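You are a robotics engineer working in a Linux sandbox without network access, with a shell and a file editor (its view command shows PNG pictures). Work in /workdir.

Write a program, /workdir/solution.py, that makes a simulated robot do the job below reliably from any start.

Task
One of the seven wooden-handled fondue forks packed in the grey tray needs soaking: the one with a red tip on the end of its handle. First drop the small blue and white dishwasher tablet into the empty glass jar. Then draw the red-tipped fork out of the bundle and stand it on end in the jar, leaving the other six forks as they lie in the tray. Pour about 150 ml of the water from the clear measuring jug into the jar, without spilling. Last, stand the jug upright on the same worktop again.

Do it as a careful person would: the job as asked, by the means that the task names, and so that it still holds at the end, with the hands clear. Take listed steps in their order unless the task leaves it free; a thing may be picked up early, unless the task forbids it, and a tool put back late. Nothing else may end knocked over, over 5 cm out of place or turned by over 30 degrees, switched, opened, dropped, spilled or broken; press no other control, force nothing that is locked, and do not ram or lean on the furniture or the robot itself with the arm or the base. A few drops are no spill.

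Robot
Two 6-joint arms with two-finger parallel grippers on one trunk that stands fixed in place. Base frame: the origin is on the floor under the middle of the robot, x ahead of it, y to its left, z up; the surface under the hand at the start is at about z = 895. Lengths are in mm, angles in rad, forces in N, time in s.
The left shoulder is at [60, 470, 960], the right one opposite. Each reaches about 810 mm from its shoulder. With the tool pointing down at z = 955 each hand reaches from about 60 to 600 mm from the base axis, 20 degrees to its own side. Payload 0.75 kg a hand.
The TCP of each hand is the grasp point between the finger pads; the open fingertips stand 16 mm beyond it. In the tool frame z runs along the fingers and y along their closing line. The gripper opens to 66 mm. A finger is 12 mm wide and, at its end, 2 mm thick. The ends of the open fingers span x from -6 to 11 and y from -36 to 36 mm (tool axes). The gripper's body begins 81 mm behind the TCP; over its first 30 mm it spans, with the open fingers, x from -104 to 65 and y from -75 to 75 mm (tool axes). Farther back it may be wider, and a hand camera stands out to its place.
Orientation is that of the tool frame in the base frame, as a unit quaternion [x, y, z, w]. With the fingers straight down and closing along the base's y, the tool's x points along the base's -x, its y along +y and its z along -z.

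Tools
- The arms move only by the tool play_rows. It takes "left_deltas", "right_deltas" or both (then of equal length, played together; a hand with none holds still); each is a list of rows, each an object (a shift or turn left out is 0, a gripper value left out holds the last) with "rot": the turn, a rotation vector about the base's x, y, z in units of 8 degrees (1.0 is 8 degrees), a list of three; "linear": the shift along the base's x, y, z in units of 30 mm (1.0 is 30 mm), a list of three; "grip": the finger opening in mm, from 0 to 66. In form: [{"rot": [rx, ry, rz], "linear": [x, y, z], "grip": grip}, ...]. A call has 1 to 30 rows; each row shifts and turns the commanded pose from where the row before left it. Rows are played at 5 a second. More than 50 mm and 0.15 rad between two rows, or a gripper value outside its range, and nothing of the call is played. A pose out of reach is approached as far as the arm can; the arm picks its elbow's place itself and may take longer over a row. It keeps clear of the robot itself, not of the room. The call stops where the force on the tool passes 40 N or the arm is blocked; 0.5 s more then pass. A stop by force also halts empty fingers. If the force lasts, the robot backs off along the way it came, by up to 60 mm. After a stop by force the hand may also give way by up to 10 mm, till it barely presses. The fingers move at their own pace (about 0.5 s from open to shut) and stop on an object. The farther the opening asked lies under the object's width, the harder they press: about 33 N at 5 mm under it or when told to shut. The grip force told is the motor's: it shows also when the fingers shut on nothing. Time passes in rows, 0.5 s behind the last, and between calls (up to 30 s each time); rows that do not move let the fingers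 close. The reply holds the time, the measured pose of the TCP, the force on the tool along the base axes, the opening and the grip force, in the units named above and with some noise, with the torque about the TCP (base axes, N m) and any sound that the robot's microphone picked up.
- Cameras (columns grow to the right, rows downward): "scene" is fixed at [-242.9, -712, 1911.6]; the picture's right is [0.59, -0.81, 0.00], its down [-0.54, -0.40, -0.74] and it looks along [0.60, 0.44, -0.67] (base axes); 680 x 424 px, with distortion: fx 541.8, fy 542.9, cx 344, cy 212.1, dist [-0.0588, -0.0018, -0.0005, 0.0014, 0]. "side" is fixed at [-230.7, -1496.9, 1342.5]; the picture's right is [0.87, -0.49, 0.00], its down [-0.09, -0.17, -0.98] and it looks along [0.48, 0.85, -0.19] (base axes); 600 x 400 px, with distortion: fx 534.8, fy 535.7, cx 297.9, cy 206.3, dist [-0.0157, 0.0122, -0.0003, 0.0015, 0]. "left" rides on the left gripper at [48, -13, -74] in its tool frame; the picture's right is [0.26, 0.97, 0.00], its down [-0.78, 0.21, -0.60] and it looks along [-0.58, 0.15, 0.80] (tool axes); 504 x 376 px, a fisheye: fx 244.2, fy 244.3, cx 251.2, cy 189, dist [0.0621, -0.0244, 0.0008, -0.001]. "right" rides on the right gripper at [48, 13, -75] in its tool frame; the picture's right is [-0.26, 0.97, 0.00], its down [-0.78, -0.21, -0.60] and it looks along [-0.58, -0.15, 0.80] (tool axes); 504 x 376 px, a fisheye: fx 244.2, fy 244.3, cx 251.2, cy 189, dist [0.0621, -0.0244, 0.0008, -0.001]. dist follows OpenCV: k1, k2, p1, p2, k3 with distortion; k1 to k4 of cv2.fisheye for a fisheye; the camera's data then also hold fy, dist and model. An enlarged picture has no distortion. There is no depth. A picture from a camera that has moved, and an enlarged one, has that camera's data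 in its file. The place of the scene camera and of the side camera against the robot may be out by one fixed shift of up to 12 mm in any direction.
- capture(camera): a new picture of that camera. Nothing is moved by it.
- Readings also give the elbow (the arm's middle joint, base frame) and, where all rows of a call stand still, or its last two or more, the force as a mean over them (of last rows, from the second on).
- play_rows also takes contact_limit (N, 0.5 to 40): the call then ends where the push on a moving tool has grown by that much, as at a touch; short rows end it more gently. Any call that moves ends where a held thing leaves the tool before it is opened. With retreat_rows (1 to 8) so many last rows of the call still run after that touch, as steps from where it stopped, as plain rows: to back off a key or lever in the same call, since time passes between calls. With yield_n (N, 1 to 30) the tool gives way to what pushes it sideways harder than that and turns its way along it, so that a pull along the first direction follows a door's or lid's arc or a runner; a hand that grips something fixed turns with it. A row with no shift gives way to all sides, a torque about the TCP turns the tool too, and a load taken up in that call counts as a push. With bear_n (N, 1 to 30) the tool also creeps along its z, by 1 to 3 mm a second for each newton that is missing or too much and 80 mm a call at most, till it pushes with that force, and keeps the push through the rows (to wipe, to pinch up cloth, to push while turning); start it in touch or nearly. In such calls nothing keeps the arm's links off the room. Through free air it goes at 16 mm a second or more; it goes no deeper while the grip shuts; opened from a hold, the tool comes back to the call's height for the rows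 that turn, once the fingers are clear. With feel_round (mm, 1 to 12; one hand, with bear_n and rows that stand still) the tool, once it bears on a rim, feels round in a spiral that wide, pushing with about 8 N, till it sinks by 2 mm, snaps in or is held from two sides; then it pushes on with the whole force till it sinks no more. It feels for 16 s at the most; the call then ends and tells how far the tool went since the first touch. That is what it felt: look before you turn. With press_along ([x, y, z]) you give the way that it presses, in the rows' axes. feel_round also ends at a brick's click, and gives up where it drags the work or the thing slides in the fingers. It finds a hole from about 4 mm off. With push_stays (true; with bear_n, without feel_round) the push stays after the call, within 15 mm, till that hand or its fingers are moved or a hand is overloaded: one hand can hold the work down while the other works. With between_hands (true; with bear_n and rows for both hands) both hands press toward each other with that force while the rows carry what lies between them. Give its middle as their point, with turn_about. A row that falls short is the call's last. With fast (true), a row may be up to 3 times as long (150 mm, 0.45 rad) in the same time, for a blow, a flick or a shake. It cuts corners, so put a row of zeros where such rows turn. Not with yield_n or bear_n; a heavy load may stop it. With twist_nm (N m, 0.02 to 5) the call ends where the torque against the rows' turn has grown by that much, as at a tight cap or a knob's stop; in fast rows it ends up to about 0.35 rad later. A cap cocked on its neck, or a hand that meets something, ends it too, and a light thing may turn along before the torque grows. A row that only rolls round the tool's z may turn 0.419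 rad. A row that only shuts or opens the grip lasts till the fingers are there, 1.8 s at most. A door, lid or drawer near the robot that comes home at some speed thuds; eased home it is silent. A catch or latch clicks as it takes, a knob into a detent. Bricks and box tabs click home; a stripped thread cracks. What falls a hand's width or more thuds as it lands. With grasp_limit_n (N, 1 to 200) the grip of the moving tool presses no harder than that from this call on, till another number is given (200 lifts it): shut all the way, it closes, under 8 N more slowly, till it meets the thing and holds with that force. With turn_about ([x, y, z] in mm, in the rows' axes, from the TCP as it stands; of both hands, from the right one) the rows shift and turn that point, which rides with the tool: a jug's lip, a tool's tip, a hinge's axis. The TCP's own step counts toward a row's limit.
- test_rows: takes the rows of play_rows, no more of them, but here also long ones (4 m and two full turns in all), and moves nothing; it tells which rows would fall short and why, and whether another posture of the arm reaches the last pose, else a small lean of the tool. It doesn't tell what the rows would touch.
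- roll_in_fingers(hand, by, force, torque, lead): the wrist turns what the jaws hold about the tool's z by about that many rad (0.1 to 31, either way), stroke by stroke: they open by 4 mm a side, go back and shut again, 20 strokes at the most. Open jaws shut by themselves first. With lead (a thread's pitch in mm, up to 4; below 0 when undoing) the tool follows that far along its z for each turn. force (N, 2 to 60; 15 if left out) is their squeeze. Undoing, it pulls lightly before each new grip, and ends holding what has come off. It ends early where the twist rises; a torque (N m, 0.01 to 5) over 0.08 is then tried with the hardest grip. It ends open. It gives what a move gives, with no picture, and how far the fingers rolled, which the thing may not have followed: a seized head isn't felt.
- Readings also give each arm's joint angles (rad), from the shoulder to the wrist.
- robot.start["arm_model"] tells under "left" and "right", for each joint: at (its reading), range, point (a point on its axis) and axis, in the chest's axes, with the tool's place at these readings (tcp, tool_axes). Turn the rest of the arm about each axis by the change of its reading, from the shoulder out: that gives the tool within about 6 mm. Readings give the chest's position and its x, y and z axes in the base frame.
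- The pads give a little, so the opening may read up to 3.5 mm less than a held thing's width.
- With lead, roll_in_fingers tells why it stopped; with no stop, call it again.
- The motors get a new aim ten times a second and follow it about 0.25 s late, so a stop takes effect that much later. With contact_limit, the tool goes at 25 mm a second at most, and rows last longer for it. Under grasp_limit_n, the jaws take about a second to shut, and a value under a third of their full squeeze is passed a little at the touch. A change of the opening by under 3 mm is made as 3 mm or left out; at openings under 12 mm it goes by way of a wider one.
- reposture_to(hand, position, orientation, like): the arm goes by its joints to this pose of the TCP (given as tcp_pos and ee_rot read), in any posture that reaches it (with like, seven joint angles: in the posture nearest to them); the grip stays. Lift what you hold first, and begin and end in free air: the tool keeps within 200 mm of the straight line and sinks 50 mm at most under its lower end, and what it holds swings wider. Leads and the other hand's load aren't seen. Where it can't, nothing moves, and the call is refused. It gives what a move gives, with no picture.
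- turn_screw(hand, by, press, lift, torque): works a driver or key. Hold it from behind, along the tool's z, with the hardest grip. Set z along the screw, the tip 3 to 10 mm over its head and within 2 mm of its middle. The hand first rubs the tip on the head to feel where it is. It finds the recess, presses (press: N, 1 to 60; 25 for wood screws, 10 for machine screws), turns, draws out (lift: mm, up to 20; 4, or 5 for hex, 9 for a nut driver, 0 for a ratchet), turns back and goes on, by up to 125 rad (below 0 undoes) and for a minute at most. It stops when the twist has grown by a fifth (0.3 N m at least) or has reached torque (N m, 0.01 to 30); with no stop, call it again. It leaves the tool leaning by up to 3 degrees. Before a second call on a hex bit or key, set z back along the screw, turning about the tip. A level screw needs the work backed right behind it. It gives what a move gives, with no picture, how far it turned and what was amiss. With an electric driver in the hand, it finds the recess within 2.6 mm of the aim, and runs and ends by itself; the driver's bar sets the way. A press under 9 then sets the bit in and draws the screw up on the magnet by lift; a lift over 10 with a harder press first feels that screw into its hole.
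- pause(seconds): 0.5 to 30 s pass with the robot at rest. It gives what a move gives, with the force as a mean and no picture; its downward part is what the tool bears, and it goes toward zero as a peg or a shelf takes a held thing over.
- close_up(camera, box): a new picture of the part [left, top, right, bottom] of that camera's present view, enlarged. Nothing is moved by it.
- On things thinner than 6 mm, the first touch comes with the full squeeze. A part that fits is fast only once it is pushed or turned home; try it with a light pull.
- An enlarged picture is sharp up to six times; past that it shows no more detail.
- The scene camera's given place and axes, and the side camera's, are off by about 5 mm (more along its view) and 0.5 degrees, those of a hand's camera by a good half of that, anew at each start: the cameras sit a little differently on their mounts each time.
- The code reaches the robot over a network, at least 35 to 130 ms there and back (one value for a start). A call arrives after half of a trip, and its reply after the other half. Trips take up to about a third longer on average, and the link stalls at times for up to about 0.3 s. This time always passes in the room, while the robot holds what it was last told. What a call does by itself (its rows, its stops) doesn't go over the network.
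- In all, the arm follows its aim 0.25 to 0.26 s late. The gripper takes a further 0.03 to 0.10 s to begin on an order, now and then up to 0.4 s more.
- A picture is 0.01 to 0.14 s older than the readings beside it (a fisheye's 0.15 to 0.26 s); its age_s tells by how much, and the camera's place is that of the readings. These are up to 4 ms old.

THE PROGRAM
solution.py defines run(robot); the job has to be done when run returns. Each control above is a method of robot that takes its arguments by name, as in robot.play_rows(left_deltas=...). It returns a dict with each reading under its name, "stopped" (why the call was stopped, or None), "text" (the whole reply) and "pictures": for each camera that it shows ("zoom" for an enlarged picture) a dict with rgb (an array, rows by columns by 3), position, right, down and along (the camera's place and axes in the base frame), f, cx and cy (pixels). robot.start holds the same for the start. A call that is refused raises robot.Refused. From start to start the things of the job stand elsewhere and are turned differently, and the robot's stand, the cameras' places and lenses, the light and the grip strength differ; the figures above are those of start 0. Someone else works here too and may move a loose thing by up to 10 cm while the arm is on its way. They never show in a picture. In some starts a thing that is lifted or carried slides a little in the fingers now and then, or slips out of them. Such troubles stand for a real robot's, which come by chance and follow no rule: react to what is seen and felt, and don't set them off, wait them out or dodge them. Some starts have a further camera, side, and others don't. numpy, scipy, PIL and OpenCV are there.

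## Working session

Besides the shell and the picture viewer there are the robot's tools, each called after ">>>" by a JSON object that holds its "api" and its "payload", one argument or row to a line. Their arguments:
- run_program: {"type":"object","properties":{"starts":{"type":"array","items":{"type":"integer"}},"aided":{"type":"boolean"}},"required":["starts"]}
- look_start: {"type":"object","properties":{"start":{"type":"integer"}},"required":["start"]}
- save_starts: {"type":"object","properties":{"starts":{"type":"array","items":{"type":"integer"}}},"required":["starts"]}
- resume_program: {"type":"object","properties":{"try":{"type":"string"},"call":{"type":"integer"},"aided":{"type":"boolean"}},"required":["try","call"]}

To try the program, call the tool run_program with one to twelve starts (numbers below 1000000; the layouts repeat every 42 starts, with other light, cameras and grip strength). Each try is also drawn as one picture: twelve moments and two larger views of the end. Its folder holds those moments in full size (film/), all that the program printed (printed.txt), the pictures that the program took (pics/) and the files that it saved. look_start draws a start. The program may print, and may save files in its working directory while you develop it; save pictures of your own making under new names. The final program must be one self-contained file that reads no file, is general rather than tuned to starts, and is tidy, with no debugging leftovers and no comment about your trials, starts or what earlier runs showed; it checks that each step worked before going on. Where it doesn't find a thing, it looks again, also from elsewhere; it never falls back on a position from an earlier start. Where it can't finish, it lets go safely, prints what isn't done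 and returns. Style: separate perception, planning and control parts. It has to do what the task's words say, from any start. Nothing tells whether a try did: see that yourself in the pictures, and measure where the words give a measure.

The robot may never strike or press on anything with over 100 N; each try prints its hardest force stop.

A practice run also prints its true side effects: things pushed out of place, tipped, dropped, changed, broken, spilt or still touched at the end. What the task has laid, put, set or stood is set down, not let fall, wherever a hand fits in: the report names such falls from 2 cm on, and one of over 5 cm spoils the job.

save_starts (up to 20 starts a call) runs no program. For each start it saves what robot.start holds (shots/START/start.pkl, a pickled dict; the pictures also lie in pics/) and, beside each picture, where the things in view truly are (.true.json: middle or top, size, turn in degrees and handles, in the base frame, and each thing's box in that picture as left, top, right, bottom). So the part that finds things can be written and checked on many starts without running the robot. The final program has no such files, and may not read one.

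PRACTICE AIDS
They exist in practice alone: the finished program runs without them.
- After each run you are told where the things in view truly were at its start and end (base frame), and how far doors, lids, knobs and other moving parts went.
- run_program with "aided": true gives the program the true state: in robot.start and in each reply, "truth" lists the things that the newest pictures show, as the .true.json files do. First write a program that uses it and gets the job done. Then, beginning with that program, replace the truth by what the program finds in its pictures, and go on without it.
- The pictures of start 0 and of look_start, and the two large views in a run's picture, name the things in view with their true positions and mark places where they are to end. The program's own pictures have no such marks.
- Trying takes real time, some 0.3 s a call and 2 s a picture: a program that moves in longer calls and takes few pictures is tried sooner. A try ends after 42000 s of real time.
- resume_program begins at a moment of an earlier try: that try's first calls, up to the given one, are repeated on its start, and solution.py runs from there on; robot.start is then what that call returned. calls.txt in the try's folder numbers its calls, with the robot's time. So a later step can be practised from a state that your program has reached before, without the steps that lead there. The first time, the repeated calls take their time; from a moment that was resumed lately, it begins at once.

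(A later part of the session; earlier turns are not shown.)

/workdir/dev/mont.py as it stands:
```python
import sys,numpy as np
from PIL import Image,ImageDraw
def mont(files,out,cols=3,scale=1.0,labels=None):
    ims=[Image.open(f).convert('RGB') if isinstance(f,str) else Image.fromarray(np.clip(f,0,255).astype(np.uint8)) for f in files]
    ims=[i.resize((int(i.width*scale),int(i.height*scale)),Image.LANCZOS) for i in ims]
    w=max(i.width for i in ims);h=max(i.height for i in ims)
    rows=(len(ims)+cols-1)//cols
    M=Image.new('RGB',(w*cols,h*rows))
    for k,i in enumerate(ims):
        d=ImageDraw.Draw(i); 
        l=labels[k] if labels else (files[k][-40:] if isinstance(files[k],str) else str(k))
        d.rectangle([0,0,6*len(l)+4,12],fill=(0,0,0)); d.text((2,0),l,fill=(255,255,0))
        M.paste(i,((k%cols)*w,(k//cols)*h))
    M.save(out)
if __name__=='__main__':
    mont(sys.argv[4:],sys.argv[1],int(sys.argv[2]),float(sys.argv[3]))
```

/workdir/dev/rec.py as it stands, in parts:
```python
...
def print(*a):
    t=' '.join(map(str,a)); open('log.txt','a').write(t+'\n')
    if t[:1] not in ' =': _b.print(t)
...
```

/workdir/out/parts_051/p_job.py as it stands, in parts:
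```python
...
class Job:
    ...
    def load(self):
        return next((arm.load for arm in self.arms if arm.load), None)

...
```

```bash
cd /workdir && sed -n 285,350p runs/052_start1233/calls.txt | tr '\n' ';'; echo; ls runs/052_start1233/pics | grep png | tail -70 | tr '\n' ' '; cat runs/052_start1233/pics/$(ls runs/052_start1233/pics | grep json | tail -1); cat dev/zooms.py
```

```text
285 493.5 s play_rows;286 495.6 s play_rows;287 497.6 s play_rows;288 503.1 s play_rows;289 508.5 s play_rows;290 509.7 s play_rows;291 509.7 s close_up;292 509.8 s close_up;293 509.8 s close_up;294 509.9 s close_up;295 513.9 s play_rows;296 514.9 s pause;297 514.9 s capture;298 517.3 s play_rows;299 518.4 s pause;300 518.4 s capture;301 521.6 s play_rows;302 522.6 s pause;303 522.7 s capture;304 526.2 s play_rows;305 527.3 s pause;306 527.3 s capture;307 533.5 s play_rows;308 537.5 s play_rows;309 538.5 s pause;310 538.5 s capture;311 541.0 s play_rows;312 542.0 s pause;313 542.0 s capture;314 545.4 s play_rows;315 546.4 s pause;316 546.4 s capture;317 549.8 s play_rows;318 550.9 s pause;319 550.9 s capture;320 556.9 s play_rows;321 568.9 s play_rows;322 573.0 s play_rows;323 574.0 s pause;324 574.1 s capture;325 574.1 s close_up;326 574.2 s close_up;327 576.0 s play_rows;328 577.0 s play_rows;329 578.7 s play_rows;330 579.7 s play_rows;331 580.7 s pause;332 580.8 s capture;333 580.8 s close_up;334 580.9 s close_up;335 581.9 s play_rows;336 583.6 s play_rows;337 584.5 s play_rows;338 586.3 s play_rows;339 587.5 s play_rows;340 589.6 s play_rows;341 592.2 s play_rows;342 593.2 s pause;343 593.3 s capture;344 593.3 s close_up;345 593.4 s close_up;346 602.6 s play_rows;347 603.6 s pause;348 604.7 s pause;349 605.6 s play_rows;350 610.2 s play_rows;
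231_zoom.png 232_zoom.png 239_right.png 240_zoom.png 241_zoom.png 249_zoom.png 250_zoom.png 251_zoom.png 252_zoom.png 255_right.png 259_right.png 262_right.png 265_right.png 270_left.png 273_left.png 276_left.png 279_left.png 285_right.png 286_zoom.png 287_zoom.png 293_right.png 294_zoom.png 295_zoom.png 304_right.png 305_zoom.png 306_zoom.png 309_right.png 310_zoom.png 311_zoom.png 330_zoom.png 331_zoom.png 332_zoom.png 333_zoom.png 336_right.png 339_right.png 343_right.png 346_right.png 350_left.png 353_left.png 356_left.png 360_left.png 365_left.png 366_zoom.png 367_zoom.png 374_left.png 375_zoom.png 376_zoom.png 385_left.png 386_zoom.png 387_zoom.png 395_zoom.png 396_zoom.png 397_zoom.png 398_zoom.png 401_right.png 404_right.png 407_right.png 410_right.png 414_left.png 418_left.png 421_left.png 424_left.png 428_right.png 431_right.png 435_right.png 438_right.png 442_left.png 445_left.png 448_left.png 451_left.png {"position": [272.7, 104.1, 1203.9], "right": [0.4998, 0.8554, -0.1361], "down": [0.6022, -0.2302, 0.7645], "along": [0.6226, -0.464, -0.6301], "f": 244.2, "cx": 251.2, "cy": 189.0, "fy": 244.3, "dist": [0.0621, -0.0244, 0.0008, -0.001], "model": "fisheye", "age_s": 0.241}import sys,glob,cv2; sys.path.insert(0,'/workdir/dev')
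from mont import mont
fs=sorted(f for f in glob.glob('runs/%s/pics/*.png'%sys.argv[1]) if (sys.argv[2] if len(sys.argv)>2 else 'zoom') in f)
mont([cv2.resize(cv2.imread(f)[...,::-1],(300,300)) for f in fs],'out/m.png',4,1,[f.split('/')[-1] for f in fs])
```

```bash
cd /workdir && cat parts/g_plans.py
```

```text
# ======================================================================================
# Planning: which hand takes each thing, how, and how it brings it to the jar
# ======================================================================================

PAD = np.array([3.5, 0.0, 9.0])  # the middle of the fingertips' pads, in the tool frame
FORK_HOLD = 45.0  # from the red tip
FORK_OPENING, HANDLE_OPENING, RIM_OPENING = 16.0, 30.0, 30.0
JUG_LIP = np.array([48.0, 0.0, JUG_HEIGHT])
LIFT = 85.0
CRUISING_HEIGHT = 125.0  # of the jug's foot; that leaves room for it to slide and swing in the fingers
# Bearing and pitch of the fingers on the jug's handle, in degrees; held from the side, it swivels least
POURING_HOLDS = [(80, 20), (80, 30), (80, 40), (90, 20), (90, 30), (90, 40), (100, 20), (100, 30)]
CARRYING_HOLDS = POURING_HOLDS + [(75, 26), (75, 35), (68, 28), (68, 40)]
# The jug's tilt in degrees, and how far its lip is then short of the jar's middle and over the jar's rim
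POURING_ARC = np.array([(0, 75, 135), (20, 55, 105), (40, 28, 58), (52, 14, 36),
                        (62, 10, 27), (82, 10, 17), (100, 10, 17)], float)


class Scene:
    """Where the things of the job are thought to be; a thing in a hand or in the jar is None."""

    def __init__(self, arms, front, covered, tablet, fork, jar, jug):
        self.arms, self.tablet, self.fork, self.jar, self.jug = arms, tablet, fork, jar, jug
        self.tablet_in_jar = self.fork_in_jar = None
        self.failures = []  # (arm, grasp) of the attempts at the present step that went wrong
        cells = map_cells(Room.CELL)
        for T, x, radius in ((jar, 0, 65), (jug, 0, 72), (jug, -75, 35), (tablet, 0, 30)):
            if T is not None:
                covered = covered & (np.linalg.norm(cells - apply(T, x * X)[:2], axis=-1) > radius)
        self.room = Room(front, covered & (cells[..., 0] > front))

    def other(self, arm):
        return next(other for other in self.arms if other is not arm)

    def against(self, arm, grasp):
        """The handicap of a hand and a grasp that have failed before."""
        return sum(0.3 + 0.6 * np.allclose(grasp, failed, atol=0.05) for used, failed in self.failures if used is arm)

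    def space(self, arm, opening, held=NO_BALLS, without=(), low=False):
        """The free space of an arm, leaving out the things named in without."""
        vessels, bodies, other = [], [], self.other(arm)
        if "other arm" not in without:
            bodies.append(Figure(other, 66, other.held).whole(other.q))
        if "jar" not in without:
            vessels.append((self.jar, 44, JAR_HEIGHT))
        if "fork" not in without and self.fork_in_jar is not None:
            bodies.append(placed(self.jar @ self.fork_in_jar, FORK_BALLS))
        if "jug" not in without and not (arm.burdened or other.burdened):
            vessels.append((self.jug, 48, JUG_HEIGHT))
            bodies.append(placed(self.jug, JUG_BALLS[-len(HANDLE_BALLS) - 1:]))
        return Space(Figure(arm, opening, held), self.room, vessels, bodies, low)


def merit(space, poses, least=6.0, enough=30.0):
    """For candidates (..., k, 4, 4) of k poses in a row: 0 to 2 for room and ease; minus infinity if impossible."""
    q = space.figure.kinematics.solve(poses)
    easy = ease(space.figure.kinematics, q).min(-1)
    good = (easy > 0.08) & (np.abs(np.diff(q, axis=-2)).max((-1, -2), initial=0) < 0.9)
    clear = np.full(easy.shape, -1.0)
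    clear[good] = space.clearance(q[good].reshape(-1, 6)).reshape(-1, q.shape[-2]).min(-1)
    return np.where(clear > least, easy + np.minimum(clear, enough) / enough, -np.inf)


def best(choices):
    """The choice with the highest merit, which each holds first, without that; None if all are impossible."""
    choices = [choice for choice in choices if np.isfinite(choice[0])]
    return max(choices, key=lambda choice: choice[0])[1:] if choices else None


def pinch(R, point):
    """The tool's pose with its pads on a point."""
    return pose(R, np.asarray(point, float) - R @ PAD)


def backed(T, distance):
    return shifted(T, -distance * T[:3, 2])


def tablet_grasps(tablet):
    """(tool in the tablet's frame, width between the fingers, handicap), for the face that it lies on."""
    up = np.argmax(np.abs(tablet[2, :3]))
    for across in {0, 1, 2} - {up}:
        for yaw in np.arctan2(tablet[1, across], tablet[0, across]) + np.array([-90, 90]) * DEG:
            for lean in np.array([0, 15, -15, 30, -30, 45, 55]) * DEG:
                height = max(7 * np.cos(lean) + 5 * abs(np.sin(lean)) + 2 - TABLET_SIZE[up] / 2, 0)
                G = pinch(tool_facing(yaw, lean), tablet[:3, 3] + height * Z)
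                yield inverse(tablet) @ G, TABLET_SIZE[across], 0.4 * (across == 0) + 0.4 * abs(lean)


def plan_tablet(scene):
    """The arm, its grasp and the tablet's width in it. Only as a last resort do the fingers go among other things."""
    choices = []
    for arm in scene.arms:
        if plan_drop(scene, arm) is not None:
            for grasp, width, handicap in tablet_grasps(scene.tablet):
                G = scene.tablet @ grasp
                poses = np.array([G, backed(G, 60), shifted(G, 90 * Z)])
                free, among = [merit(scene.space(arm, opening, without=["other arm"], low=True), poses, 2, 15)
                               for opening in (width + 16, None)]
                choices.append((max(free, among - 3) - handicap - scene.against(arm, grasp), arm, grasp, width))
    return best(choices)


def drop_poses(jar, R):
    """Over the jar's mouth, and in it; leaning fingers reach past the middle, so that they stay off the rim."""
    return np.array([pinch(R, apply(jar, (JAR_HEIGHT + up) * Z) + R[:, 2] * [8, 8, 0]) for up in (55, -3)])


def plan_drop(scene, arm):
    """How the tool is turned over the jar."""
    leans, yaws = grid([0, -180], [50, 180], 15).T * DEG
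    turns = [tool_facing(yaw, lean) for yaw, lean in zip(yaws, leans)]
    poses = np.array([drop_poses(scene.jar, R) for R in turns])
    scores = merit(scene.space(arm, None, without=["other arm"]), poses) - 0.6 * leans
    scores -= 0.1 * np.abs(np.nan_to_num(arm.kinematics.solve(poses[:, 0])[:, 5]))
    return turns[np.argmax(scores)] if np.isfinite(scores.max()) else None


def fork_grasp(fork, angle):
    """The tool in the fork's frame, its fingers at an angle to the fork and the red tip in its camera's view."""
    depth = min(apply(fork, FORK_HOLD * Z)[2] - TOP - 1, 10) - 7 * np.sin(angle) - 5 * abs(np.cos(angle))
    return pinch(tool_axes(np.cos(angle) * Z - np.sin(angle) * Y, -X), FORK_HOLD * Z - depth * Y)


def fork_poses(fork, grasp):
    """The tool where it looks at the fork, just over the grasp, and in the grasp."""
    G = fork @ grasp
    return np.array([shifted(G, 65 * Z - 35 * fork[:3, 2]), shifted(G, 24 * Z), G])


def standing_poses(jar, foot, lean, tilt_in):
    """The fork on its way into the jar, till its prongs are on the place foot and it leans by lean (vectors)."""
    poses = []
    for share, height in ((0, JAR_HEIGHT + 22), (0, JAR_HEIGHT - 15), (0.4, 60), (1, foot[2])):
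        R = rotation(np.cross(Z, share * lean + (1 - share) * tilt_in * min(height / 110, 1))) @ np.diag([1, -1, -1])
        poses.append(pose(R, jar[:3, 3] + [*share * foot[:2], height] - FORK_LENGTH * R[:, 2]))
    return np.array(poses)


def plan_standing(scene, arm, grasp, holds):
    """The merit and the tool's poses that stand the fork, held with grasp, on one of the footholds in the jar."""
    toward_arm = unit((arm.kinematics.shoulder - scene.jar[:3, 3]) * [1, 1, 0])
    poses, handicaps = [], []
    for handicap, foot in holds:
        lean = -unit([*foot[:2], 0]) * np.arctan2(np.hypot(*foot[:2]) + JAR_MOUTH - 9, JAR_HEIGHT - foot[2])
        for tilt in np.array([0, 12, 24]) * DEG:
            forks = standing_poses(scene.jar, foot, lean, tilt * toward_arm)
            for roll in np.arange(0, 360, 15) * DEG:
                tools = forks @ pose(rotation(roll * Z)) @ grasp
                poses.append([*tools, backed(tools[-1], 45)])
                handicaps.append(handicap + tilt)
    scores = merit(scene.space(arm, FORK_OPENING, without=["other arm", "fork"]), np.array(poses)) - handicaps
    return scores.max(), poses[np.argmax(scores)]


def plan_fork(scene, holds):
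    """The arm and its grasp; steep fingers fit best between the forks."""
    choices = []
    for arm in scene.arms:
        for angle, handicap in ((45, 3.0), (55, 1.5), (65, 0.3), (75, 0.0), (85, 0.0), (95, 0.1)):
            grasp = fork_grasp(scene.fork, angle * DEG)
            poses = fork_poses(scene.fork, grasp)
            lifted = shifted(poses[-1], LIFT * Z)
            score = min(merit(scene.space(arm, None, without=["other arm"], low=True), poses, 0, 15),
                        merit(scene.space(arm, FORK_OPENING, without=["other arm"]), lifted[None]))
            if np.isfinite(score):
                score += plan_standing(scene, arm, grasp, holds)[0]
                choices.append((score - handicap - scene.against(arm, grasp), arm, grasp))
    return best(choices)


def handle_grasp(bearing, pitch):
    """The tool in the jug's frame, with the straight part of the handle well between the fingers."""
    R = tool_facing(bearing, np.pi / 2 - pitch)
    return shifted(pinch(R, [-87, 0, 78]), 16 * R[:, 2])


def handle_grasps(angles):
    return np.array([handle_grasp(side * bearing, pitch)
                     for side in (-1, 1) for bearing, pitch in np.array(angles) * DEG])


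def withdrawn(T, distance):
    """The tool on its way out of a grasp of the jug; flat fingers first leave the handle's loop on a level."""
    along, T = T[..., :3, 2], T.copy()
    first = np.where(along[..., 2:] > -0.72, unit(along * [1, 1, 0]), along)
    T[..., :3, 3] -= min(distance, 30) * first + max(distance - 30, 0) * along
    return T


def rim_grasps():
    """The tool in the jug's frame, one finger inside the wall and one outside, clear of spout and handle."""
    grasps = []
    for place in np.array([40, 65, 90, 115, 140, -40, -65, -90, -115, -140]) * DEG:
        for side in (-1, 1):
            for lean in np.array([20, 40]) * DEG:
                R = tool_facing(place + side * np.pi / 2, lean)
                grasps.append(shifted(pinch(R, 46 * heading(place) + (JUG_HEIGHT - 10) * Z), 14 * R[:, 2]))
    return np.array(grasps)


def by_handle(grasp):
    return grasp[0, 3] < -60


def firmness(grasp):
    """The handle from the side is the best hold, and on the rim steep fingers are."""
    return 0.3 - 4 * max(grasp[0, 2] - 0.17, 0) if by_handle(grasp) else -2 * (1 + grasp[2, 2])


def sagged(grasp):
    """A grasp of the jug once its weight has turned it in the pads."""
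    return turned(grasp, -5 * DEG * unit(np.cross(grasp[:3, 3], Z)), grasp[:3, 3])


def pouring_pose(jar, direction, tilt):
    """The jug with its lip over the jar, its spout pointing in a direction, at a tilt."""
    short, over = [np.interp(tilt / DEG, POURING_ARC[:, 0], POURING_ARC[:, k]) for k in (1, 2)]
    R = rotation(direction * Z) @ rotation(tilt * Y)
    return pose(R, jar[:3, 3] + (JAR_HEIGHT + over) * Z - short * heading(direction) - R @ JUG_LIP)


POUR_DIRECTIONS = np.arange(0, 360, 15) * DEG


def pouring_merits(scene, arm, grasp):
    """The merit of pouring in each of the directions with the jug held in a grasp."""
    tilts = np.array([0, 20, 40, 55, 70, 80, 90]) * DEG
    poses = np.array([[pouring_pose(scene.jar, direction, tilt) for tilt in tilts]
                      for direction in POUR_DIRECTIONS]) @ grasp
    held = placed(inverse(grasp), JUG_BALLS)
    return np.minimum(merit(scene.space(arm, 10, held, without=["other arm", "jug", "jar"]), poses, 10),
                      merit(scene.space(arm, 10, without=["other arm", "jug"]), poses, 15))


def taking_merits(scene, arm, jugs, grasps, opening, least=4.0):
    """The merit of each grasp of the jug at each of some poses, from the approach to the lift."""
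    G = jugs[:, None] @ grasps
    poses = np.stack([withdrawn(G, 65), withdrawn(G, 30), G, pose(p=LIFT * Z) @ G], 2)
    return merit(scene.space(arm, opening, without=["other arm", "jug"], low=True), poses, least, 20)


def free_places(scene, near, within):
    """Places on the bare worktop, well off its edge, where the jug can stand and be turned."""
    places = near + grid([-within] * 2, [within + 1] * 2, 30)
    places = places[np.all((places > WORK_AREA[0] + 35) & (places < WORK_AREA[1] - 35), 1)]
    tall = scene.room.distance(on_top(places, 70))
    return places[(scene.room.bare_around(places) > 60) & (tall > 85) & (places[:, 0] > scene.room.front + 90)
                  & (np.linalg.norm(places - scene.jar[:2, 3], axis=1) > 135)]


def carrying_route(scene, arm, grasp, start, goal):
    """Joint angles that carry the jug from one pose to an upright one, righting it on the way; or None."""
    space = scene.space(arm, 10, placed(inverse(grasp), JUG_BALLS), without=["jug"])
    space.heavy = True
    lean = Rotation.from_matrix(rotation(-yaw_of(start) * Z) @ start[:3, :3]).as_rotvec()
    axis, tilt = unit(lean + 1e-9), min(np.linalg.norm(lean), 15 * DEG)

    def joints(states):
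        T = np.tile(np.eye(4), (len(states), 1, 1))
        T[:, :3, :3] = Kinematics.about(2, states[:, 3]) @ Rotation.from_rotvec(states[:, 4:] * axis).as_matrix()
        T[:, :3, 3] = states[:, :3]
        return arm.kinematics.solve(T @ grasp)

    def rising(state, height):
        """The states from one straight up to a height, as far as there is room."""
        states = state + np.outer(np.arange(0, max(TOP + height - state[2], 1), 8), [0, 0, 1, 0, 0])
        room = space.clearance(joints(states))
        return states[np.cumprod(room >= min(room[0], 25)) > 0]

    turn = wrap(yaw_of(goal) - yaw_of(start))
    for way, height in product((turn, turn - 2 * np.pi * np.sign(turn)), (CRUISING_HEIGHT, 0)):
        up = rising(np.r_[start[:3, 3], yaw_of(start), tilt], height)
        down = rising(np.r_[goal[:3, 3], yaw_of(start) + way, 0], height)[::-1]
        a, b = up[-1], down[0]
        low, high = np.minimum(a, b) - [220, 120, 0, 0.8, 0], np.maximum(a, b) + [60, 120, 150, 0.8, 0]
        path = space.route(a, b, low, high, np.array([1, 1, 1, 130, 200]), joints)
        if path is not None:
            return np.vstack([joints(up), path, joints(down)])
    return None


def find_pourers(scene):
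    """(merit for each direction, arm, grasp) of all handle grasps with which the jar can be filled, the best first."""
    pourers = [(pouring_merits(scene, arm, grasp) - 0.5 * abs(grasp[0, 2]), arm, grasp)
               for arm in scene.arms for grasp in handle_grasps(POURING_HOLDS)]
    return sorted((pourer for pourer in pourers if pourer[0].max() > 0.4), key=lambda pourer: -pourer[0].max())


Pour = namedtuple("Pour", "worth arm grasp jug direction")
Restaging = namedtuple("Restaging", "arm grasp opening place")


def joint_worth(taking, pouring):
    """Of two merits that both are needed, the lesser counts twice."""
    return taking + pouring + np.minimum(taking, pouring)


def plan_pour(scene, pourers, least):
    """How to take the jug as it stands and pour with it; None if nothing has the least merit."""
    pours = []
    for pouring, arm, grasp in pourers:
        taking = taking_merits(scene, arm, scene.jug[None], grasp[None], HANDLE_OPENING)[0, 0]
        if taking > least and pouring.max() > 0.8 * least:
            worth = joint_worth(taking, pouring.max()) - scene.against(arm, grasp)
            pours.append(Pour(worth, arm, grasp, scene.jug, POUR_DIRECTIONS[np.argmax(pouring)]))
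    for pour in sorted(pours, key=lambda pour: -pour.worth)[:6]:
        lifted, ready = shifted(scene.jug, LIFT * Z), pouring_pose(scene.jar, pour.direction, 0)
        if carrying_route(scene, pour.arm, pour.grasp, lifted, ready) is not None:
            return pour
    return None


def plan_restaging(scene, pourers, least):
    """How to set the jug where pouring has more than the least worth, or else nearer to the pouring hand; or None."""
    here = scene.jug[:2, 3]
    jugs = np.array([standing(*place, yaw)
                     for place in free_places(scene, here, 300) for yaw in np.arange(0, 360, 20) * DEG])
    if not (len(jugs) and pourers):
        return None
    top = [pourer for arm in scene.arms for pourer in [pourer for pourer in pourers if pourer[1] is arm][:8]]
    worth = np.max([joint_worth(taking_merits(scene, arm, jugs, grasp[None], HANDLE_OPENING)[:, 0], pouring.max())
                    for pouring, arm, grasp in top], 0)
    nearer = -np.linalg.norm(jugs[:, :2, 3] - pourers[0][1].kinematics.shoulder[:2], axis=1) / 100
    shift = np.linalg.norm(jugs[:, :2, 3] - here, axis=1)
    turn = np.abs(wrap(np.arctan2(jugs[:, 1, 0], jugs[:, 0, 0]) - yaw_of(scene.jug)))
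    useful = (worth >= least) & ((shift > 20) | (turn > 15 * DEG))
    jugs, worth = jugs[useful], np.where(np.isfinite(worth), worth - shift / 600 - 0.1 * turn, nearer)[useful]
    choices = []
    for arm in scene.arms:
        for grasps, opening in ((handle_grasps(CARRYING_HOLDS), HANDLE_OPENING), (rim_grasps(), RIM_OPENING)):
            taking = taking_merits(scene, arm, scene.jug[None], grasps, opening)[0]
            for k in np.argsort(-taking)[:min(np.isfinite(taking).sum(), 10)]:
                scores = np.minimum(taking_merits(scene, arm, jugs, grasps[k][None], opening)[:, 0], taking[k])
                scores += worth + firmness(grasps[k]) - scene.against(arm, grasps[k])
                choices += [(scores[j], Restaging(arm, grasps[k], opening, jugs[j]))
                            for j in np.argsort(-scores)[:2] if np.isfinite(scores[j])]
    for _, plan in sorted(choices, key=lambda choice: -choice[0])[:10]:
        start, goal = shifted(scene.jug, LIFT * Z), shifted(plan.place, LIFT * Z)
        if carrying_route(scene, plan.arm, plan.grasp, start, goal) is not None:
            return plan
    return None


def plan_jug(scene, restagings=0):
    """How the jug is set elsewhere, if that is called for, and how it then pours; either may be None."""
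    pourers = find_pourers(scene)
    pour = plan_pour(scene, pourers, 1 / (1 + restagings))
    if pour:
        return None, pour
    pour = plan_pour(scene, pourers, 0.0)
    restaging = plan_restaging(scene, pourers, pour.worth + 0.6 if pour else -np.inf)
    if not restaging:
        return None, pour
    later = copy.copy(scene)
    later.jug = restaging.place
    return restaging, plan_pour(later, pourers, 0.0)


def plan_setting_down(scene, arm, grasp, opening, place, exactly):
    """Where the held jug is set down: near a place, or exactly on it if that is wished and will do; or None."""
    spots = [T[:2, 3] for T in (place, scene.jug)
             if scene.room.bare_around(T[None, :2, 3])[0] > 40 and apart(T, scene.jar) > 110]
    spots += list(free_places(scene, place[:2, 3], 420))
    jugs = np.array([standing(*xy, yaw_of(place) + turn)
                     for xy in spots for turn in np.arange(0, 360, 20) * DEG]).reshape(-1, 4, 4)
    changes = np.array([apart(jug, place) / 80 + 0.15 * abs(wrap(yaw_of(jug) - yaw_of(place))) for jug in jugs])
    changes += 2 * (jugs[:, 0, 3] > scene.room.front + 375)  # not in among the things at the back
    scores = 2 * taking_merits(scene, arm, jugs, grasp[None], opening, 0)[:, 0] - changes
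    scores += 5 * exactly * (changes < 1e-6)
    for k in np.argsort(-scores)[:min(np.isfinite(scores).sum(), 20)]:
        if carrying_route(scene, arm, grasp, arm.pose @ inverse(grasp), shifted(jugs[k], LIFT * Z)) is not None:
            return jugs[k]
    return None


def pouring_prospect(scene, direction):
    """How well the water can be poured once the fork stands in the jar and leans in a direction."""
    later = copy.copy(scene)
    later.fork_in_jar = leaning_fork(direction, 24 * DEG)
    restaging, pour = plan_jug(later)
    detour = 0.9 - firmness(restaging.grasp) if restaging else 0
    if pour:
        return pour.worth - detour - 0.3 * wrap(direction - pour.direction) ** 2
    return max((pourer[0].max() for pourer in find_pourers(later)), default=-3) * 2 - (2 + detour if restaging else 7)


def footholds(scene):
    """(handicap, place on the jar's floor) for the prongs: off the tablet, the fork leaning out of the jug's way."""
    tablet, holds = scene.tablet_in_jar, []
    for direction in np.arange(0, 360, 30) * DEG:
        prospect, choices = pouring_prospect(scene, direction), []
        for radius in (12, 18, 24, 30):
            foot = (JAR_FLOOR + 3) * Z - radius * heading(direction)
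            gap = 6 if radius > 20 else 0
            if tablet is not None:
                gap = min(np.linalg.norm((foot - tablet)[:2]) - TABLET_SIZE[0] / 2 - 6, 6)
            choices.append((radius / 60 + 0.1 * (6 - max(gap, -2)) - prospect, foot + (gap < 2) * TABLET_SIZE[2] * Z))
        holds.append(min(choices, key=lambda hold: hold[0]))
    return holds
```

```bash
cd /workdir && cat parts/m_arm.py; cat dev/rec.py
```

```text
# ======================================================================================
# Control: one arm
# ======================================================================================


class Trouble(Exception):
    """A step that did not work."""


class Stopped(Trouble):
    """A move that the robot broke off for the force that it reckoned."""


class Moved(Trouble):
    """A thing that is no longer where it was seen."""

    def __init__(self, thing):
        super().__init__(f"the {thing} has been moved")


class Arm:
    """Moves one arm along true joint angles, making up for its offsets and its joints' friction."""

    TURN_AS_MM = 150.0
    JOINT_SPEED = 0.85
    EMPTY = 1.3  # fingers that have shut farther than this hold nothing

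    def __init__(self, robot, side):
        self.robot, self.side = robot, side
        start = robot.start
        self.nominal = Kinematics(start["arm_model"][side], np.array(start["chest position"], float))
        self.kinematics = copy.copy(self.nominal)
        self.load = None
        self.holding = False  # whether the loss of the load breaks a move off
        self.note(start)
        self.command = self.read.copy()
        self.mount = inverse(self.read) @ Camera(start["pictures"][side]).T
        self.offsets = np.zeros(6)  # true joint angles less their readings
        self.way = np.zeros(6)  # the direction in which each joint last moved

    def note(self, reply):
        side = self.side
        self.read = pose(Rotation.from_quat(reply[side + "_ee_rot"]).as_matrix(), reply[side + "_tcp_pos"])
        q = self.kinematics.from_reading(reply[side + "_joint angles"])
        self.q_read = q + self.joint_step(q, difference(self.read, self.nominal.forward(q)))
        self.opening = reply[side + "_grip_width"]
        self.force = np.array(reply.get(side + "_mean force", reply[side + "_force"]), float)  #DBG
        if reply.get("stopped"):
            self.command, self.way = self.read.copy(), np.zeros(6)
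            raise (Stopped if "force" in reply["stopped"] else Trouble)(f"the {side} arm was {reply['stopped']}")
        if self.holding and self.opening < self.EMPTY:
            raise Trouble(f"the {side} hand has lost what it held")

    def adopt(self, calibration):
        self.offsets, shift, self.mount = calibration.parts()
        self.kinematics.shoulder = self.nominal.shoulder + shift

    @property
    def q(self):
        return self.q_read + self.offsets

    @property
    def pose(self):
        return self.kinematics.forward(self.q)

    @property
    def held(self):
        """The shape of the load in the tool's frame."""
        return placed(inverse(self.load.grasp), self.load.body) if self.load else NO_BALLS

    @property
    def burdened(self):
        return bool(self.load) and self.load.body is JUG_BALLS

    def joint_step(self, q, six):
        elbow, wrist, T, axes = self.kinematics.chain(q)
        pivots = np.array([self.kinematics.shoulder] * 2 + [elbow] + [wrist] * 3)
        J = np.r_[np.cross(axes, T[:3, 3] - pivots).T, self.TURN_AS_MM * axes.T]
        return np.linalg.solve(J.T @ J + 15.0 ** 2 * np.eye(6), J.T @ np.r_[six[:3], self.TURN_AS_MM * six[3:]])

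    def slop(self, q):
        """How far each joint's command turns back before the joint follows; that grows with what the joint bears."""
        reach = np.linalg.norm((self.kinematics.chain(q)[1] - self.kinematics.shoulder)[:2])
        bare = np.array([0.25, np.clip(reach / 200, 1.1, 2.3), 0.8, 0.2, 0.4, 0.25])
        return (bare + self.burdened * np.array([0.05, 0.5, 0.15, 0.15, 0.05, 0.1])) * DEG

    @property
    def lead(self):
        """How far each joint's command is ahead of its reading."""
        return self.joint_step(self.q_read, difference(self.command, self.read))

    def _row(self, q_command):
        step = difference(self.nominal.forward(q_command), self.command)
        step /= max(np.linalg.norm(step[:3]) / 49, np.linalg.norm(step[3:]) / 0.148, 1)
        self.command = nudged(self.command, step)
        return {"linear": (step[:3] / 30).tolist(), "rot": (step[3:] / (8 * DEG)).tolist()}

    def _play(self, rows, **options):
        self.note(self.robot.play_rows(**{self.side + "_deltas": rows}, **options))

    def _timed(self, path, speed, turn_speed):
        """The path as runs of at most 28 rows, each of which starts and ends gently."""
        path = np.concatenate([np.linspace(a, b, int(np.abs(b - a).max() / 0.02) + 2)[:-1]
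                               for a, b in zip(path, path[1:])] + [path[-1:]])
        T = self.kinematics.forward(path)
        shift = np.linalg.norm(np.diff(T[:, :3, 3], axis=0), axis=1)
        turn = np.linalg.norm(np.diff(T[:, :3, :3], axis=0), axis=(1, 2)) / np.sqrt(2)
        seconds = np.max([shift / speed, turn / turn_speed, np.abs(np.diff(path, axis=0)).max(1) / self.JOINT_SPEED], 0)
        clock = np.r_[0, np.cumsum(5 * seconds + 1e-9)]
        count = int(np.ceil(clock[-1] / 24))
        runs = []
        for begin, end in zip(np.linspace(0, clock[-1], count + 1), np.linspace(0, clock[-1], count + 1)[1:]):
            rows = int(np.ceil(end - begin)) + (3 if end - begin > 1 else 0)
            pace = np.minimum(np.minimum(np.arange(rows) + 1, rows - np.arange(rows)), 4)
            ticks = begin + (end - begin) * np.cumsum(pace) / pace.sum()
            runs.append(np.column_stack([np.interp(ticks, clock, joint) for joint in path.T]))
        return runs

    def follow(self, path, speed=180.0, turn_speed=0.55, grip=None, rest=1, play=1.0):
        """Go through true joint angles from where the arm stands; play is the share of the slop that is made up for."""
        for run in self._timed(np.vstack([self.q, path]), speed, turn_speed):
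            lead = needed = self.lead
            turning_point, rows = self.q, []
            for index, q in enumerate(run):
                change = q - turning_point
                moved = np.abs(change) > 0.06 * DEG
                way = np.where(moved, np.sign(change), self.way)
                needed = needed + (way - self.way) * self.slop(q) * play / 2
                gently = len(run) > 14 and index < len(run) - 1
                lead = lead + np.clip(needed - lead, -0.8 * DEG, 0.8 * DEG) if gently else needed
                self.way, turning_point = way, np.where(moved, q, turning_point)
                rows.append(self._row(q - self.offsets + lead))
            if grip is not None:
                rows[0]["grip"], grip = float(grip), None
            self._play(rows + [{}] * rest)

    def joints_along(self, poses):
        """Joint angles for poses that follow one another, in the posture that the arm has."""
        path = self.kinematics.track(np.array(poses), self.q)
        if self.kinematics.slack(path).min() < 0:
            raise Trouble(f"the {self.side} arm cannot reach that far")
        return path

    def straight(self, T, speed=60.0, play=1.0):
        step = difference(T, self.pose)
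        count = int(max(np.linalg.norm(step[:3]) / 10, np.linalg.norm(step[3:]) / 0.05)) + 1
        poses = [between(self.pose, T, t) for t in np.linspace(0, 1, count + 1)[1:]]
        self.follow(self.joints_along(poses), speed, 0.4, play=play)

    def settle(self, T, within=1.5, tries=6):
        """Creep up on a pose, till the tool is within some mm of it."""
        for _ in range(tries):
            if apart(T, self.pose) < within and askew(T, self.pose) < within * 0.6 * DEG:
                break
            self.straight(T, play=0.7)

    def creep(self, T, way, step=6.0, aside=1.5):
        """Go to a pose along a direction in short steps, keeping to the line; tells how far short it was held up."""
        lost = 0.0
        for _ in range(int(apart(T, self.pose) / step) + 10):
            error = T[:3, 3] - self.pose[:3, 3]
            left = error @ way
            off = np.linalg.norm(error - left * way)
            if lost == 0:
                idle = self.lead - self.way * self.slop(self.q) / 2
            if (left < 1 and off < aside) or lost > 11:
                break
            advance = min(left, step if off < aside else step / 3)
            self.straight(shifted(T, (advance - left) * way), speed=40, play=0.8)
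            gained = left - (T[:3, 3] - self.pose[:3, 3]) @ way
            lost = lost + advance - gained if gained < 0.5 * advance else 0.0
        if lost > 4:  # take the push back
            self.way = np.zeros(6)
            self._play([self._row(self.q_read + idle), {}])
        return (T[:3, 3] - self.pose[:3, 3]) @ way

    def grip(self, opening):
        self._play([{"grip": float(opening)}, {}])
        return self.opening

    def wait(self, seconds):
        self.note(self.robot.pause(seconds=seconds))


import pickle as _pickle, gc as _gc, builtins as _b
class _Rec:
    def __init__(s,robot,resume=None):
        s.r=robot; s.Refused=robot.Refused; s.old=[]
        if resume:
            s.old=_pickle.load(open('/workdir/runs/%s/rec.pkl'%resume[0],'rb'))[:resume[1]+1]
            s.log=[s.old.pop(0)]; s.start=s._full(s.log[0][2])
        else:
            s.start=robot.start; s.log=[('start',{},s._strip(robot.start))]
        s.replay=bool(resume)
    def _strip(s,r):
        r=dict(r)
        if 'pictures' in r: r['pictures']={k:dict(p,rgb=cv2.imencode('.png',p['rgb'])[1]) for k,p in r['pictures'].items()}
        return r
    def _full(s,r):
        r=dict(r)
        if 'pictures' in r: r['pictures']={k:dict(p,rgb=cv2.imdecode(p['rgb'],1)) for k,p in r['pictures'].items()}
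        return r
    def _fix(s):
        for a in [o for o in _gc.get_objects() if isinstance(o,Arm)]:
            h=a.side; rd=lambda r:pose(Rotation.from_quat(r[h+'_ee_rot']).as_matrix(),r[h+'_tcp_pos']); C=rd(s.start)
            for n,k,r in s.log[1:]:
                for row in k.get(h+'_deltas',[]):
                    C=nudged(C,np.r_[30*np.array(row.get('linear',[0,0,0])),8*DEG*np.array(row.get('rot',[0,0,0]))])
                if h+'_deltas' in k and r['stopped']: C=rd(r)
            a.command=C
    def __getattr__(s,n):
        def f(**k):
            if s.old:
                e=s.old.pop(0); assert e[0]==n,('replay differs at',len(s.log),e[0],n); s.log.append(e); r=s._full(e[2])
                if not s.old: s._fix(); print('--- live from call',len(s.log))
            else:
                r=getattr(s.r,n)(**k); s.log.append((n,k,s._strip(r)))
            s.last=r; return r
        return f
_run=run
def run(robot):
    r=_Rec(robot,globals().get('RESUME'))
    try: _run(r)
    finally: _pickle.dump(r.log,open('rec.pkl','wb'))
def print(*a):
    t=' '.join(map(str,a)); open('log.txt','a').write(t+'\n')
    if t[:1] not in ' =': _b.print(t)
_SHOTS=[]
def _pack(c): return dict(c.__dict__,rgb=cv2.imencode('.png',c.rgb.clip(0,255).round().astype(np.uint8))[1])
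def _spy(name):
    f=globals()[name]
    def g(*a,**k):
        r=f(*a,**k); cams=next(x for x in a if isinstance(x,list) and x and isinstance(x[0],Camera))
        _SHOTS.append(dict(i=len(_R[0].log),fn=name,cams=[_pack(c) for c in cams],args=[x.__name__ if callable(x) else x for x in a if not isinstance(x,list)],kw=k,res=r)); return r
    globals()[name]=g
for _n in ('find_vessels','refind_vessel','held_jug','held_fork','refind_tablet','refind_fork','jar_volume'): _spy(_n)
_R=[]; _init=_Rec.__init__
def _i(s,*a): _R.append(s); _init(s,*a)
_Rec.__init__=_i
_run2=run
def run(robot):
    try: _run2(robot)
    finally: _pickle.dump(_SHOTS,open('spy.pkl','wb'))
```

```bash
cd /workdir && python3 - <<'E'
import sys,cv2,json; sys.path.insert(0,'/workdir/dev')
from mont import mont
d='runs/052_start1233/pics/'
n=['365_left','366_zoom','367_zoom','374_left','375_zoom','376_zoom','385_left','386_zoom','387_zoom','395_zoom','396_zoom','397_zoom']
mont([cv2.resize(cv2.imread(d+f+'.png')[...,::-1],(400,340)) for f in n],'out/m.png',3,1,n)
for f in ('365_left','374_left','385_left'): print(json.load(open(d+f+'.json')))
E
```

```text
{'position': [251.1, 13.3, 979.1], 'right': [-0.7937, 0.5803, -0.1827], 'down': [-0.1673, 0.0806, 0.9826], 'along': [0.585, 0.8104, 0.0331], 'f': 244.2, 'cx': 251.2, 'cy': 189.0, 'fy': 244.3, 'dist': [0.0621, -0.0244, 0.0008, -0.001], 'model': 'fisheye', 'age_s': 0.257}
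{'position': [270.3, 34.7, 961.9], 'right': [-0.7923, 0.5748, -0.2047], 'down': [-0.1824, 0.0969, 0.9784], 'along': [0.5822, 0.8126, 0.028], 'f': 244.2, 'cx': 251.2, 'cy': 189.0, 'fy': 244.3, 'dist': [0.0621, -0.0244, 0.0008, -0.001], 'model': 'fisheye', 'age_s': 0.24}
{'position': [292.4, 52.1, 1049.5], 'right': [-0.7853, 0.5854, -0.2013], 'down': [-0.1733, 0.1042, 0.9793], 'along': [0.5943, 0.804, 0.0197], 'f': 244.2, 'cx': 251.2, 'cy': 189.0, 'fy': 244.3, 'dist': [0.0621, -0.0244, 0.0008, -0.001], 'model': 'fisheye', 'age_s': 0.229}
```

View /workdir/out/m.png

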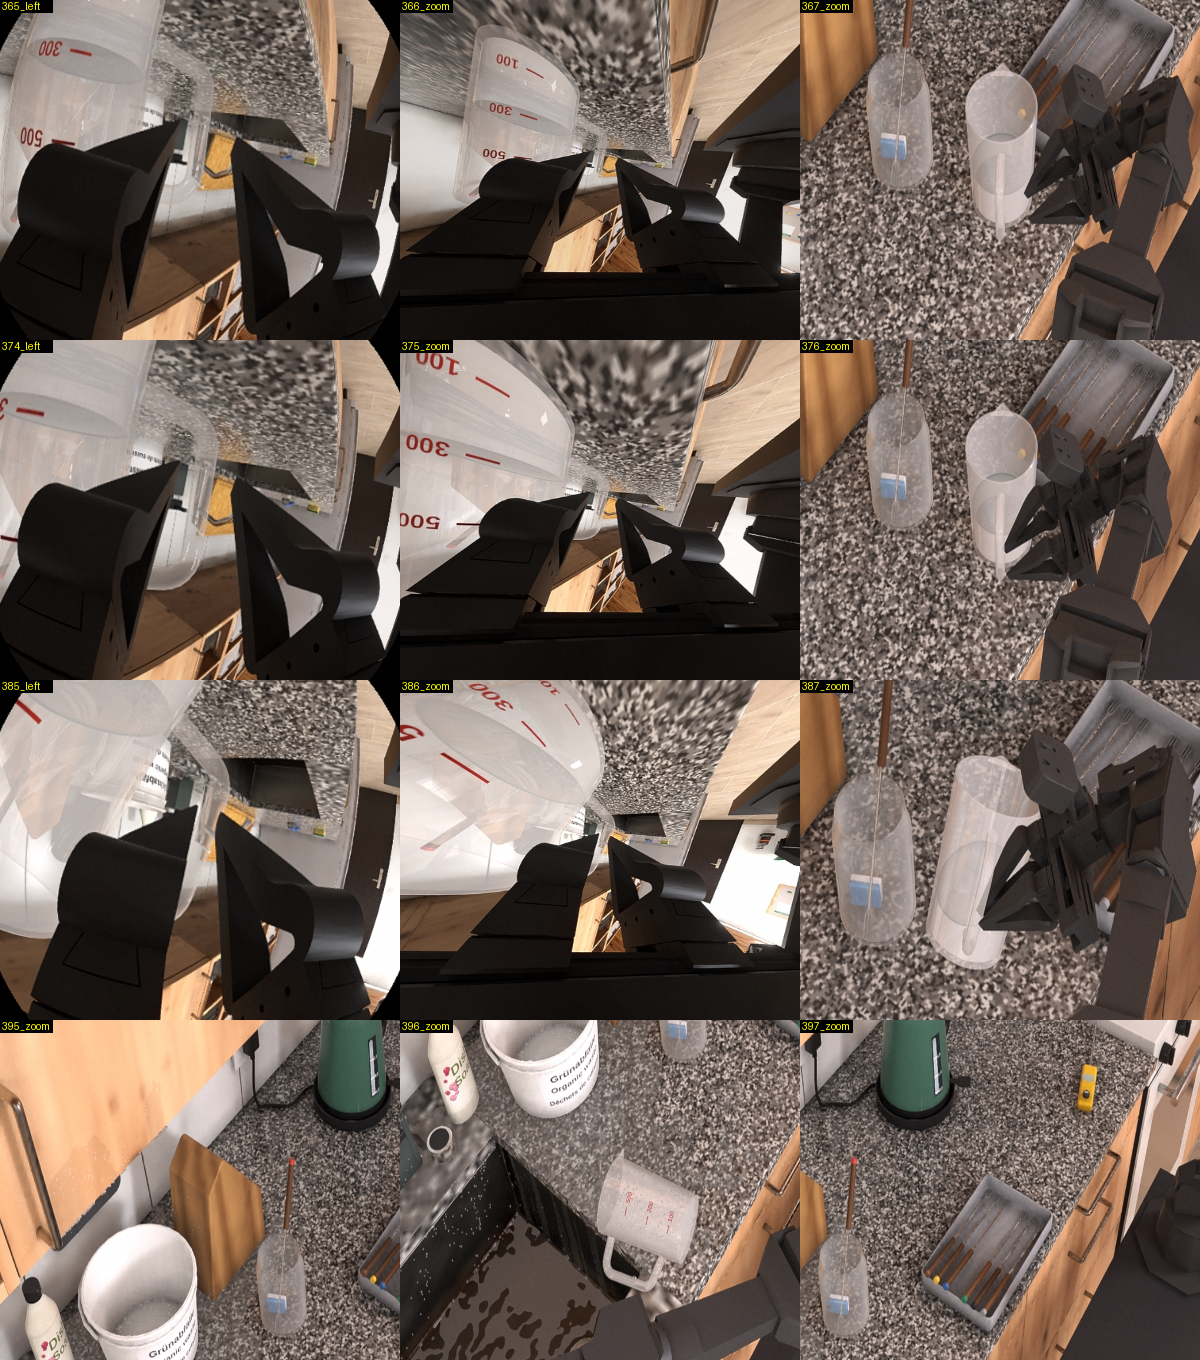

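```bash
cd /workdir && cat > solution.py <<'E'
def run(robot):
    s = robot.start
    print(s["text"][:1500])
    for t in s.get("truth", []):
        if "jug" in str(t): print(t)
    r = robot.pause(seconds=0.5)
    print(r["text"][:1500])
    r = robot.capture(camera="scene")
    for t in r.get("truth", []):
        if "jug" in str(t): print(t)
E
```

```text
(no output)
```

>>> {"api": "resume_program", "payload": {
  "try": "052_start1233",
  "call": 345,
  "aided": true
}}

```text
start 1233: the program ran to its end; ended at 594 s after 2 calls; force stops 0; side effects: measuring jug is still touched; picture: runs/053_start1233/film.png
truly, at the start (base frame, mm): dishwasher tablet middle [384.0, 148.0, 902.0], turned -49.0 degrees; empty jar middle [534.0, 83.0, 957.0], turned 108.0 degrees; fondue fork middle [370.0, -160.0, 916.0], turned -90.0 degrees; empty jar top [534.0, 83.0, 901.0], turned 108.0 degrees; measuring jug middle [557.0, -87.0, 965.0], turned -86.0 degrees; right worktop top [480.0, -250.0, 895.0], turned -90.0 degrees; fondue fork middle [349.0, -160.0, 916.0], turned -90.0 degrees; fondue fork middle [391.0, -160.0, 916.0], turned -90.0 degrees; thermometer button middle [366.0, -582.0, 917.0], slid to -0.0 (shut 0.0, open 5.0); probe thermometer middle [402.0, -681.0, 904.0], turned -160.0 degrees; kettle switch middle [603.0, -438.0, 933.0], turned to 0.0 degrees (shut 0.0, open 14.0); fork tray middle [370.0, -163.0, 910.0], turned 0.0 degrees; kettle lid middle [701.0, -385.0, 1110.0], turned to -0.0 degrees (shut 0.0, open 82.0); top utensil drawer middle [495.0, -505.0, 796.0], slid to 0.0 (shut 0.0, open 410.0); fondue fork middle [307.0, -160.0, 916.0], turned -90.0 degrees; fondue fork middle [328.0, -160.0, 916.0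], turned -90.0 degrees
truly, at the end (base frame, mm): dishwasher tablet middle [548.0, 89.0, 914.0], turned 118.0 degrees; empty jar middle [535.0, 85.0, 957.0], turned 108.0 degrees; fondue fork middle [543.0, 61.0, 1008.0], turned 108.0 degrees; empty jar top [535.0, 85.0, 901.0], turned 108.0 degrees; measuring jug middle [390.0, 82.0, 1028.0], turned -58.0 degrees; right worktop top [480.0, -250.0, 895.0], turned -90.0 degrees; fondue fork middle [349.0, -160.0, 916.0], turned -90.0 degrees; fondue fork middle [391.0, -160.0, 916.0], turned -90.0 degrees; fondue fork middle [328.0, -160.0, 916.0], turned -90.0 degrees; fondue fork middle [307.0, -160.0, 916.0], turned -90.0 degrees; fondue fork middle [412.0, -160.0, 916.0], turned -90.0 degrees; fondue fork middle [433.0, -160.0, 916.0], turned -90.0 degrees; top cutlery drawer middle [495.0, 75.0, 796.0], slid to 0.0 (shut 0.0, open 410.0); fork tray middle [370.0, -163.0, 910.0], turned 0.0 degrees; thermometer button middle [366.0, -582.0, 917.0], slid to -0.0 (shut 0.0, open 5.0); probe thermometer middle [402.0, -681.0, 904.0], turned -160.0 degrees
truly, parts that move: thermometer button slides from 0 (shut) to 5 (open) mm: -0 at the start, -0 to -0 on the way, -0 at the end; kettle switch turns from 0 (shut) to 14 (open) degrees: 0 at the start, 0 to 0 on the way, 0 at the end; kettle lid turns from 0 (shut) to 82 (open) degrees: -0 at the start, -0 to -0 on the way, -0 at the end; top utensil drawer slides from 0 (shut) to 410 (open) mm: 0 at the start, 0 to 0 on the way, 0 at the end; cooker front left knob turns from 180 (shut) to 0 (open) degrees: 180 at the start, 180 to 180 on the way, 180 at the end; cooker back left knob turns from 180 (shut) to 0 (open) degrees: 180 at the start, 180 to 180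 on the way, 180 at the end; tap spout turns from -25 (shut) to 55 (open) degrees: 0 at the start, 0 to 0 on the way, 0 at the end; top cutlery drawer slides from 0 (shut) to 410 (open) mm: 0 at the start, 0 to 0 on the way, 0 at the end
4.27 times; it has an f, cx and cy of its own
{'name': 'measuring jug', 'centre': [390.0, 82.0, 1027.0], 'size': [143.0, 96.0, 140.0], 'yaw': -58.0, 'tilt': 26, 'foot_top_z': [926.0, 1128.0], 'handles': [[359.0, 128.0, 1057.0]]}
time: 594.4
left_tcp_pos: [346.0, 123.8, 1047.4]
left_ee_rot: [-0.336, 0.82, 0.18, 0.428]
left_force: [2.3, -3.4, -10.4]
left_mean force: [2.31, -3.43, -10.41]
left_moment: [-0.16, 0.3, -0.26]
left_grip_width: 11.8
left_grip_force: 32.7
left_joint angles: [1.218, 0.494, 0.0, 1.194, -0.888, 1.852, 1.915]
left_elbow: [126.8, 287.0, 1196.1]
right_tcp_pos: [154.9, -682.9, 1171.4]
right_ee_rot: [0.489, 0.869, -0.064, 0.031]
right_force: [1.4, -1.3, 1.2]
right_mean force: [1.02, -1.7, 0.85]
right_moment: [0.02, 0.02, -0.04]
right_grip_width: 65.9
right_grip_force: 0.0
right_joint angles: [-1.087, -0.428, 0.0, 1.618, -0.077, 1.829, -0.087]
right_elbow: [27.1, -408.1, 1258.1]
chest position: [-0.1, -0.0, 960.1]
chest axes: [[1.0, 0.0, 0.0], [0.0, 1.0, 0.0], [0.0, 0.0, 1.0]]
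{'name': 'measuring jug', 'centre': [390.0, 82.0, 1028.0], 'size': [143.0, 96.0, 140.0], 'yaw': -58.0, 'tilt': 26, 'foot_top_z': [927.0, 1129.0], 'handles': [[359.0, 128.0, 1058.0]]}
```

```bash
cd /workdir && cp solution.py exp/probe.py && cp out/solution_052.py solution.py; grep -n "def held_jug" -A48 parts/d_things.py; grep -n "JUG_BALLS\|HANDLE_BALLS\|^JUG_\|^HANDLE" parts/[a-f]*.py | head -30
```

```text
221:def held_jug(expected, tool, cameras):
222-    """The jug in the fingers, where it may have slid or swung round; or None. A large change has to be seen clearly."""
223-    def fit(start):
224-        pads = apply(inverse(expected), tool[:3, 3])
225-        T, evidence = fit_thing(jug_outline, start, cameras, 2.5, 0.08, (10, 5, 2), about=pads)
226-        change = difference(inverse(T) @ tool, inverse(expected) @ tool)
227-        return evidence - np.linalg.norm(change[:3]) / 300 - np.linalg.norm(change[3:]) / 4, T
228-
229-    fits = [fit(expected)]
230-    if fits[0][0] < SURE:
231-        for swivel, swing in grid([-60, -60], [61, 61], 15) * DEG:
232-            T = turned(expected, swing * tool[:3, 1], tool[:3, 3])
233-            fits += [fit(turned(T @ pose(p=-slide * Z), swivel * T[:3, 2], tool[:3, 3])) for slide in (0, 18)]
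234-    score, T = max(fits, key=lambda fit: fit[0])
235-    print("      held", round(score, 2), len(fits), (difference(inverse(expected) @ T, np.eye(4)) * [1, 1, 1, 57, 57, 57]).round().astype(int), "tilt", round(np.arccos(T[2, 2]) / DEG, 1))  #DBG
236-    return T if score > SURE - 0.12 else None
237-
238-
239-def patches(mask):
240-    """The pixels of each connected part of a mask."""
241-    _, labels, stats, _ = cv2.connectedComponentsWithStats(mask.astype(np.uint8))
242-    return [np.argwhere(labels == label)[:, ::-1] for label in np.flatnonzero(stats[1:, cv2.CC_STAT_AREA] >= 6) + 1]
243-
244-
245-def sightings(camera, mask, least, most):
246-    """(eye, ray, area) of each patch of a mask on the worktop with an area between least and most (mm2)."""
247-    found = []
248-    for pixels in patches(mask):
249-        point = camera.on_level(pixels, TOP + 20).mean(0)
250-        area = len(pixels) * (np.linalg.norm(point - camera.position) / camera.focal[0]) ** 2
251-        if least < area < most and camera.sees(pixels).all() and np.all(np.abs(point[:2] - [450, -50]) < [330, 560]):
252-            found.append((camera.position, unit(point - camera.position), area))
253-    return found
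254-
255-
256-def meetings(sights, heights, within):
257-    """The points in which two or more lines of sight meet, the best seen first.
258-
259-    They lie at one of some heights over the worktop; at the first, unless the lines tell otherwise.
260-    """
261-    heights = np.array(heights, float)[:, None]
262-    while len(sights) > 1:
263-        eyes, rays, areas = map(np.array, zip(*sights))
264-        points = eyes + rays * ((TOP + heights - eyes[:, 2]) / rays[:, 2])[..., None]
265-        votes = np.maximum(1 - (np.linalg.norm(np.cross(points[:, :, None] - eyes, rays), axis=-1) / within) ** 2, 0)
266-        weights = (votes @ np.sqrt(areas)) * (votes.sum(-1) > 1.3) * (1 - np.abs(heights - heights[0]) / 1000)
267-        if not weights.any():
268-            return
269-        level, seed = np.unravel_index(np.argmax(weights), weights.shape)
parts/d_things.py:12:JUG_HEIGHT = 140.0
parts/d_things.py:13:JUG_PROFILE = np.array([(43, 1), (48, JUG_HEIGHT)])
parts/d_things.py:14:JUG_HANDLE = np.array([(-52, 0, 118.7), (-73, 0, 117.5), (-83, 0, 114), (-88, 0, 105), (-87.3, 0, 87),
parts/d_things.py:16:HANDLE_RADIUS = 6.2
parts/e_water.py:7:JUG_SLICES = np.arange(4.25, JUG_HEIGHT, 0.5)  # the heights of thin layers of the jug's inside
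parts/f_space.py:33:HANDLE_BALLS = balls(JUG_HANDLE, 9)
parts/f_space.py:34:JUG_BALLS = np.concatenate([balls(ring(r, z, np.arange(8) * np.pi / 4), 16) for r, z in
parts/f_space.py:35:                            ((30, 14), (32, 52), (33, 90), (35, 127))] + [HANDLE_BALLS, balls([(51, 0, 135)], 8)])
```

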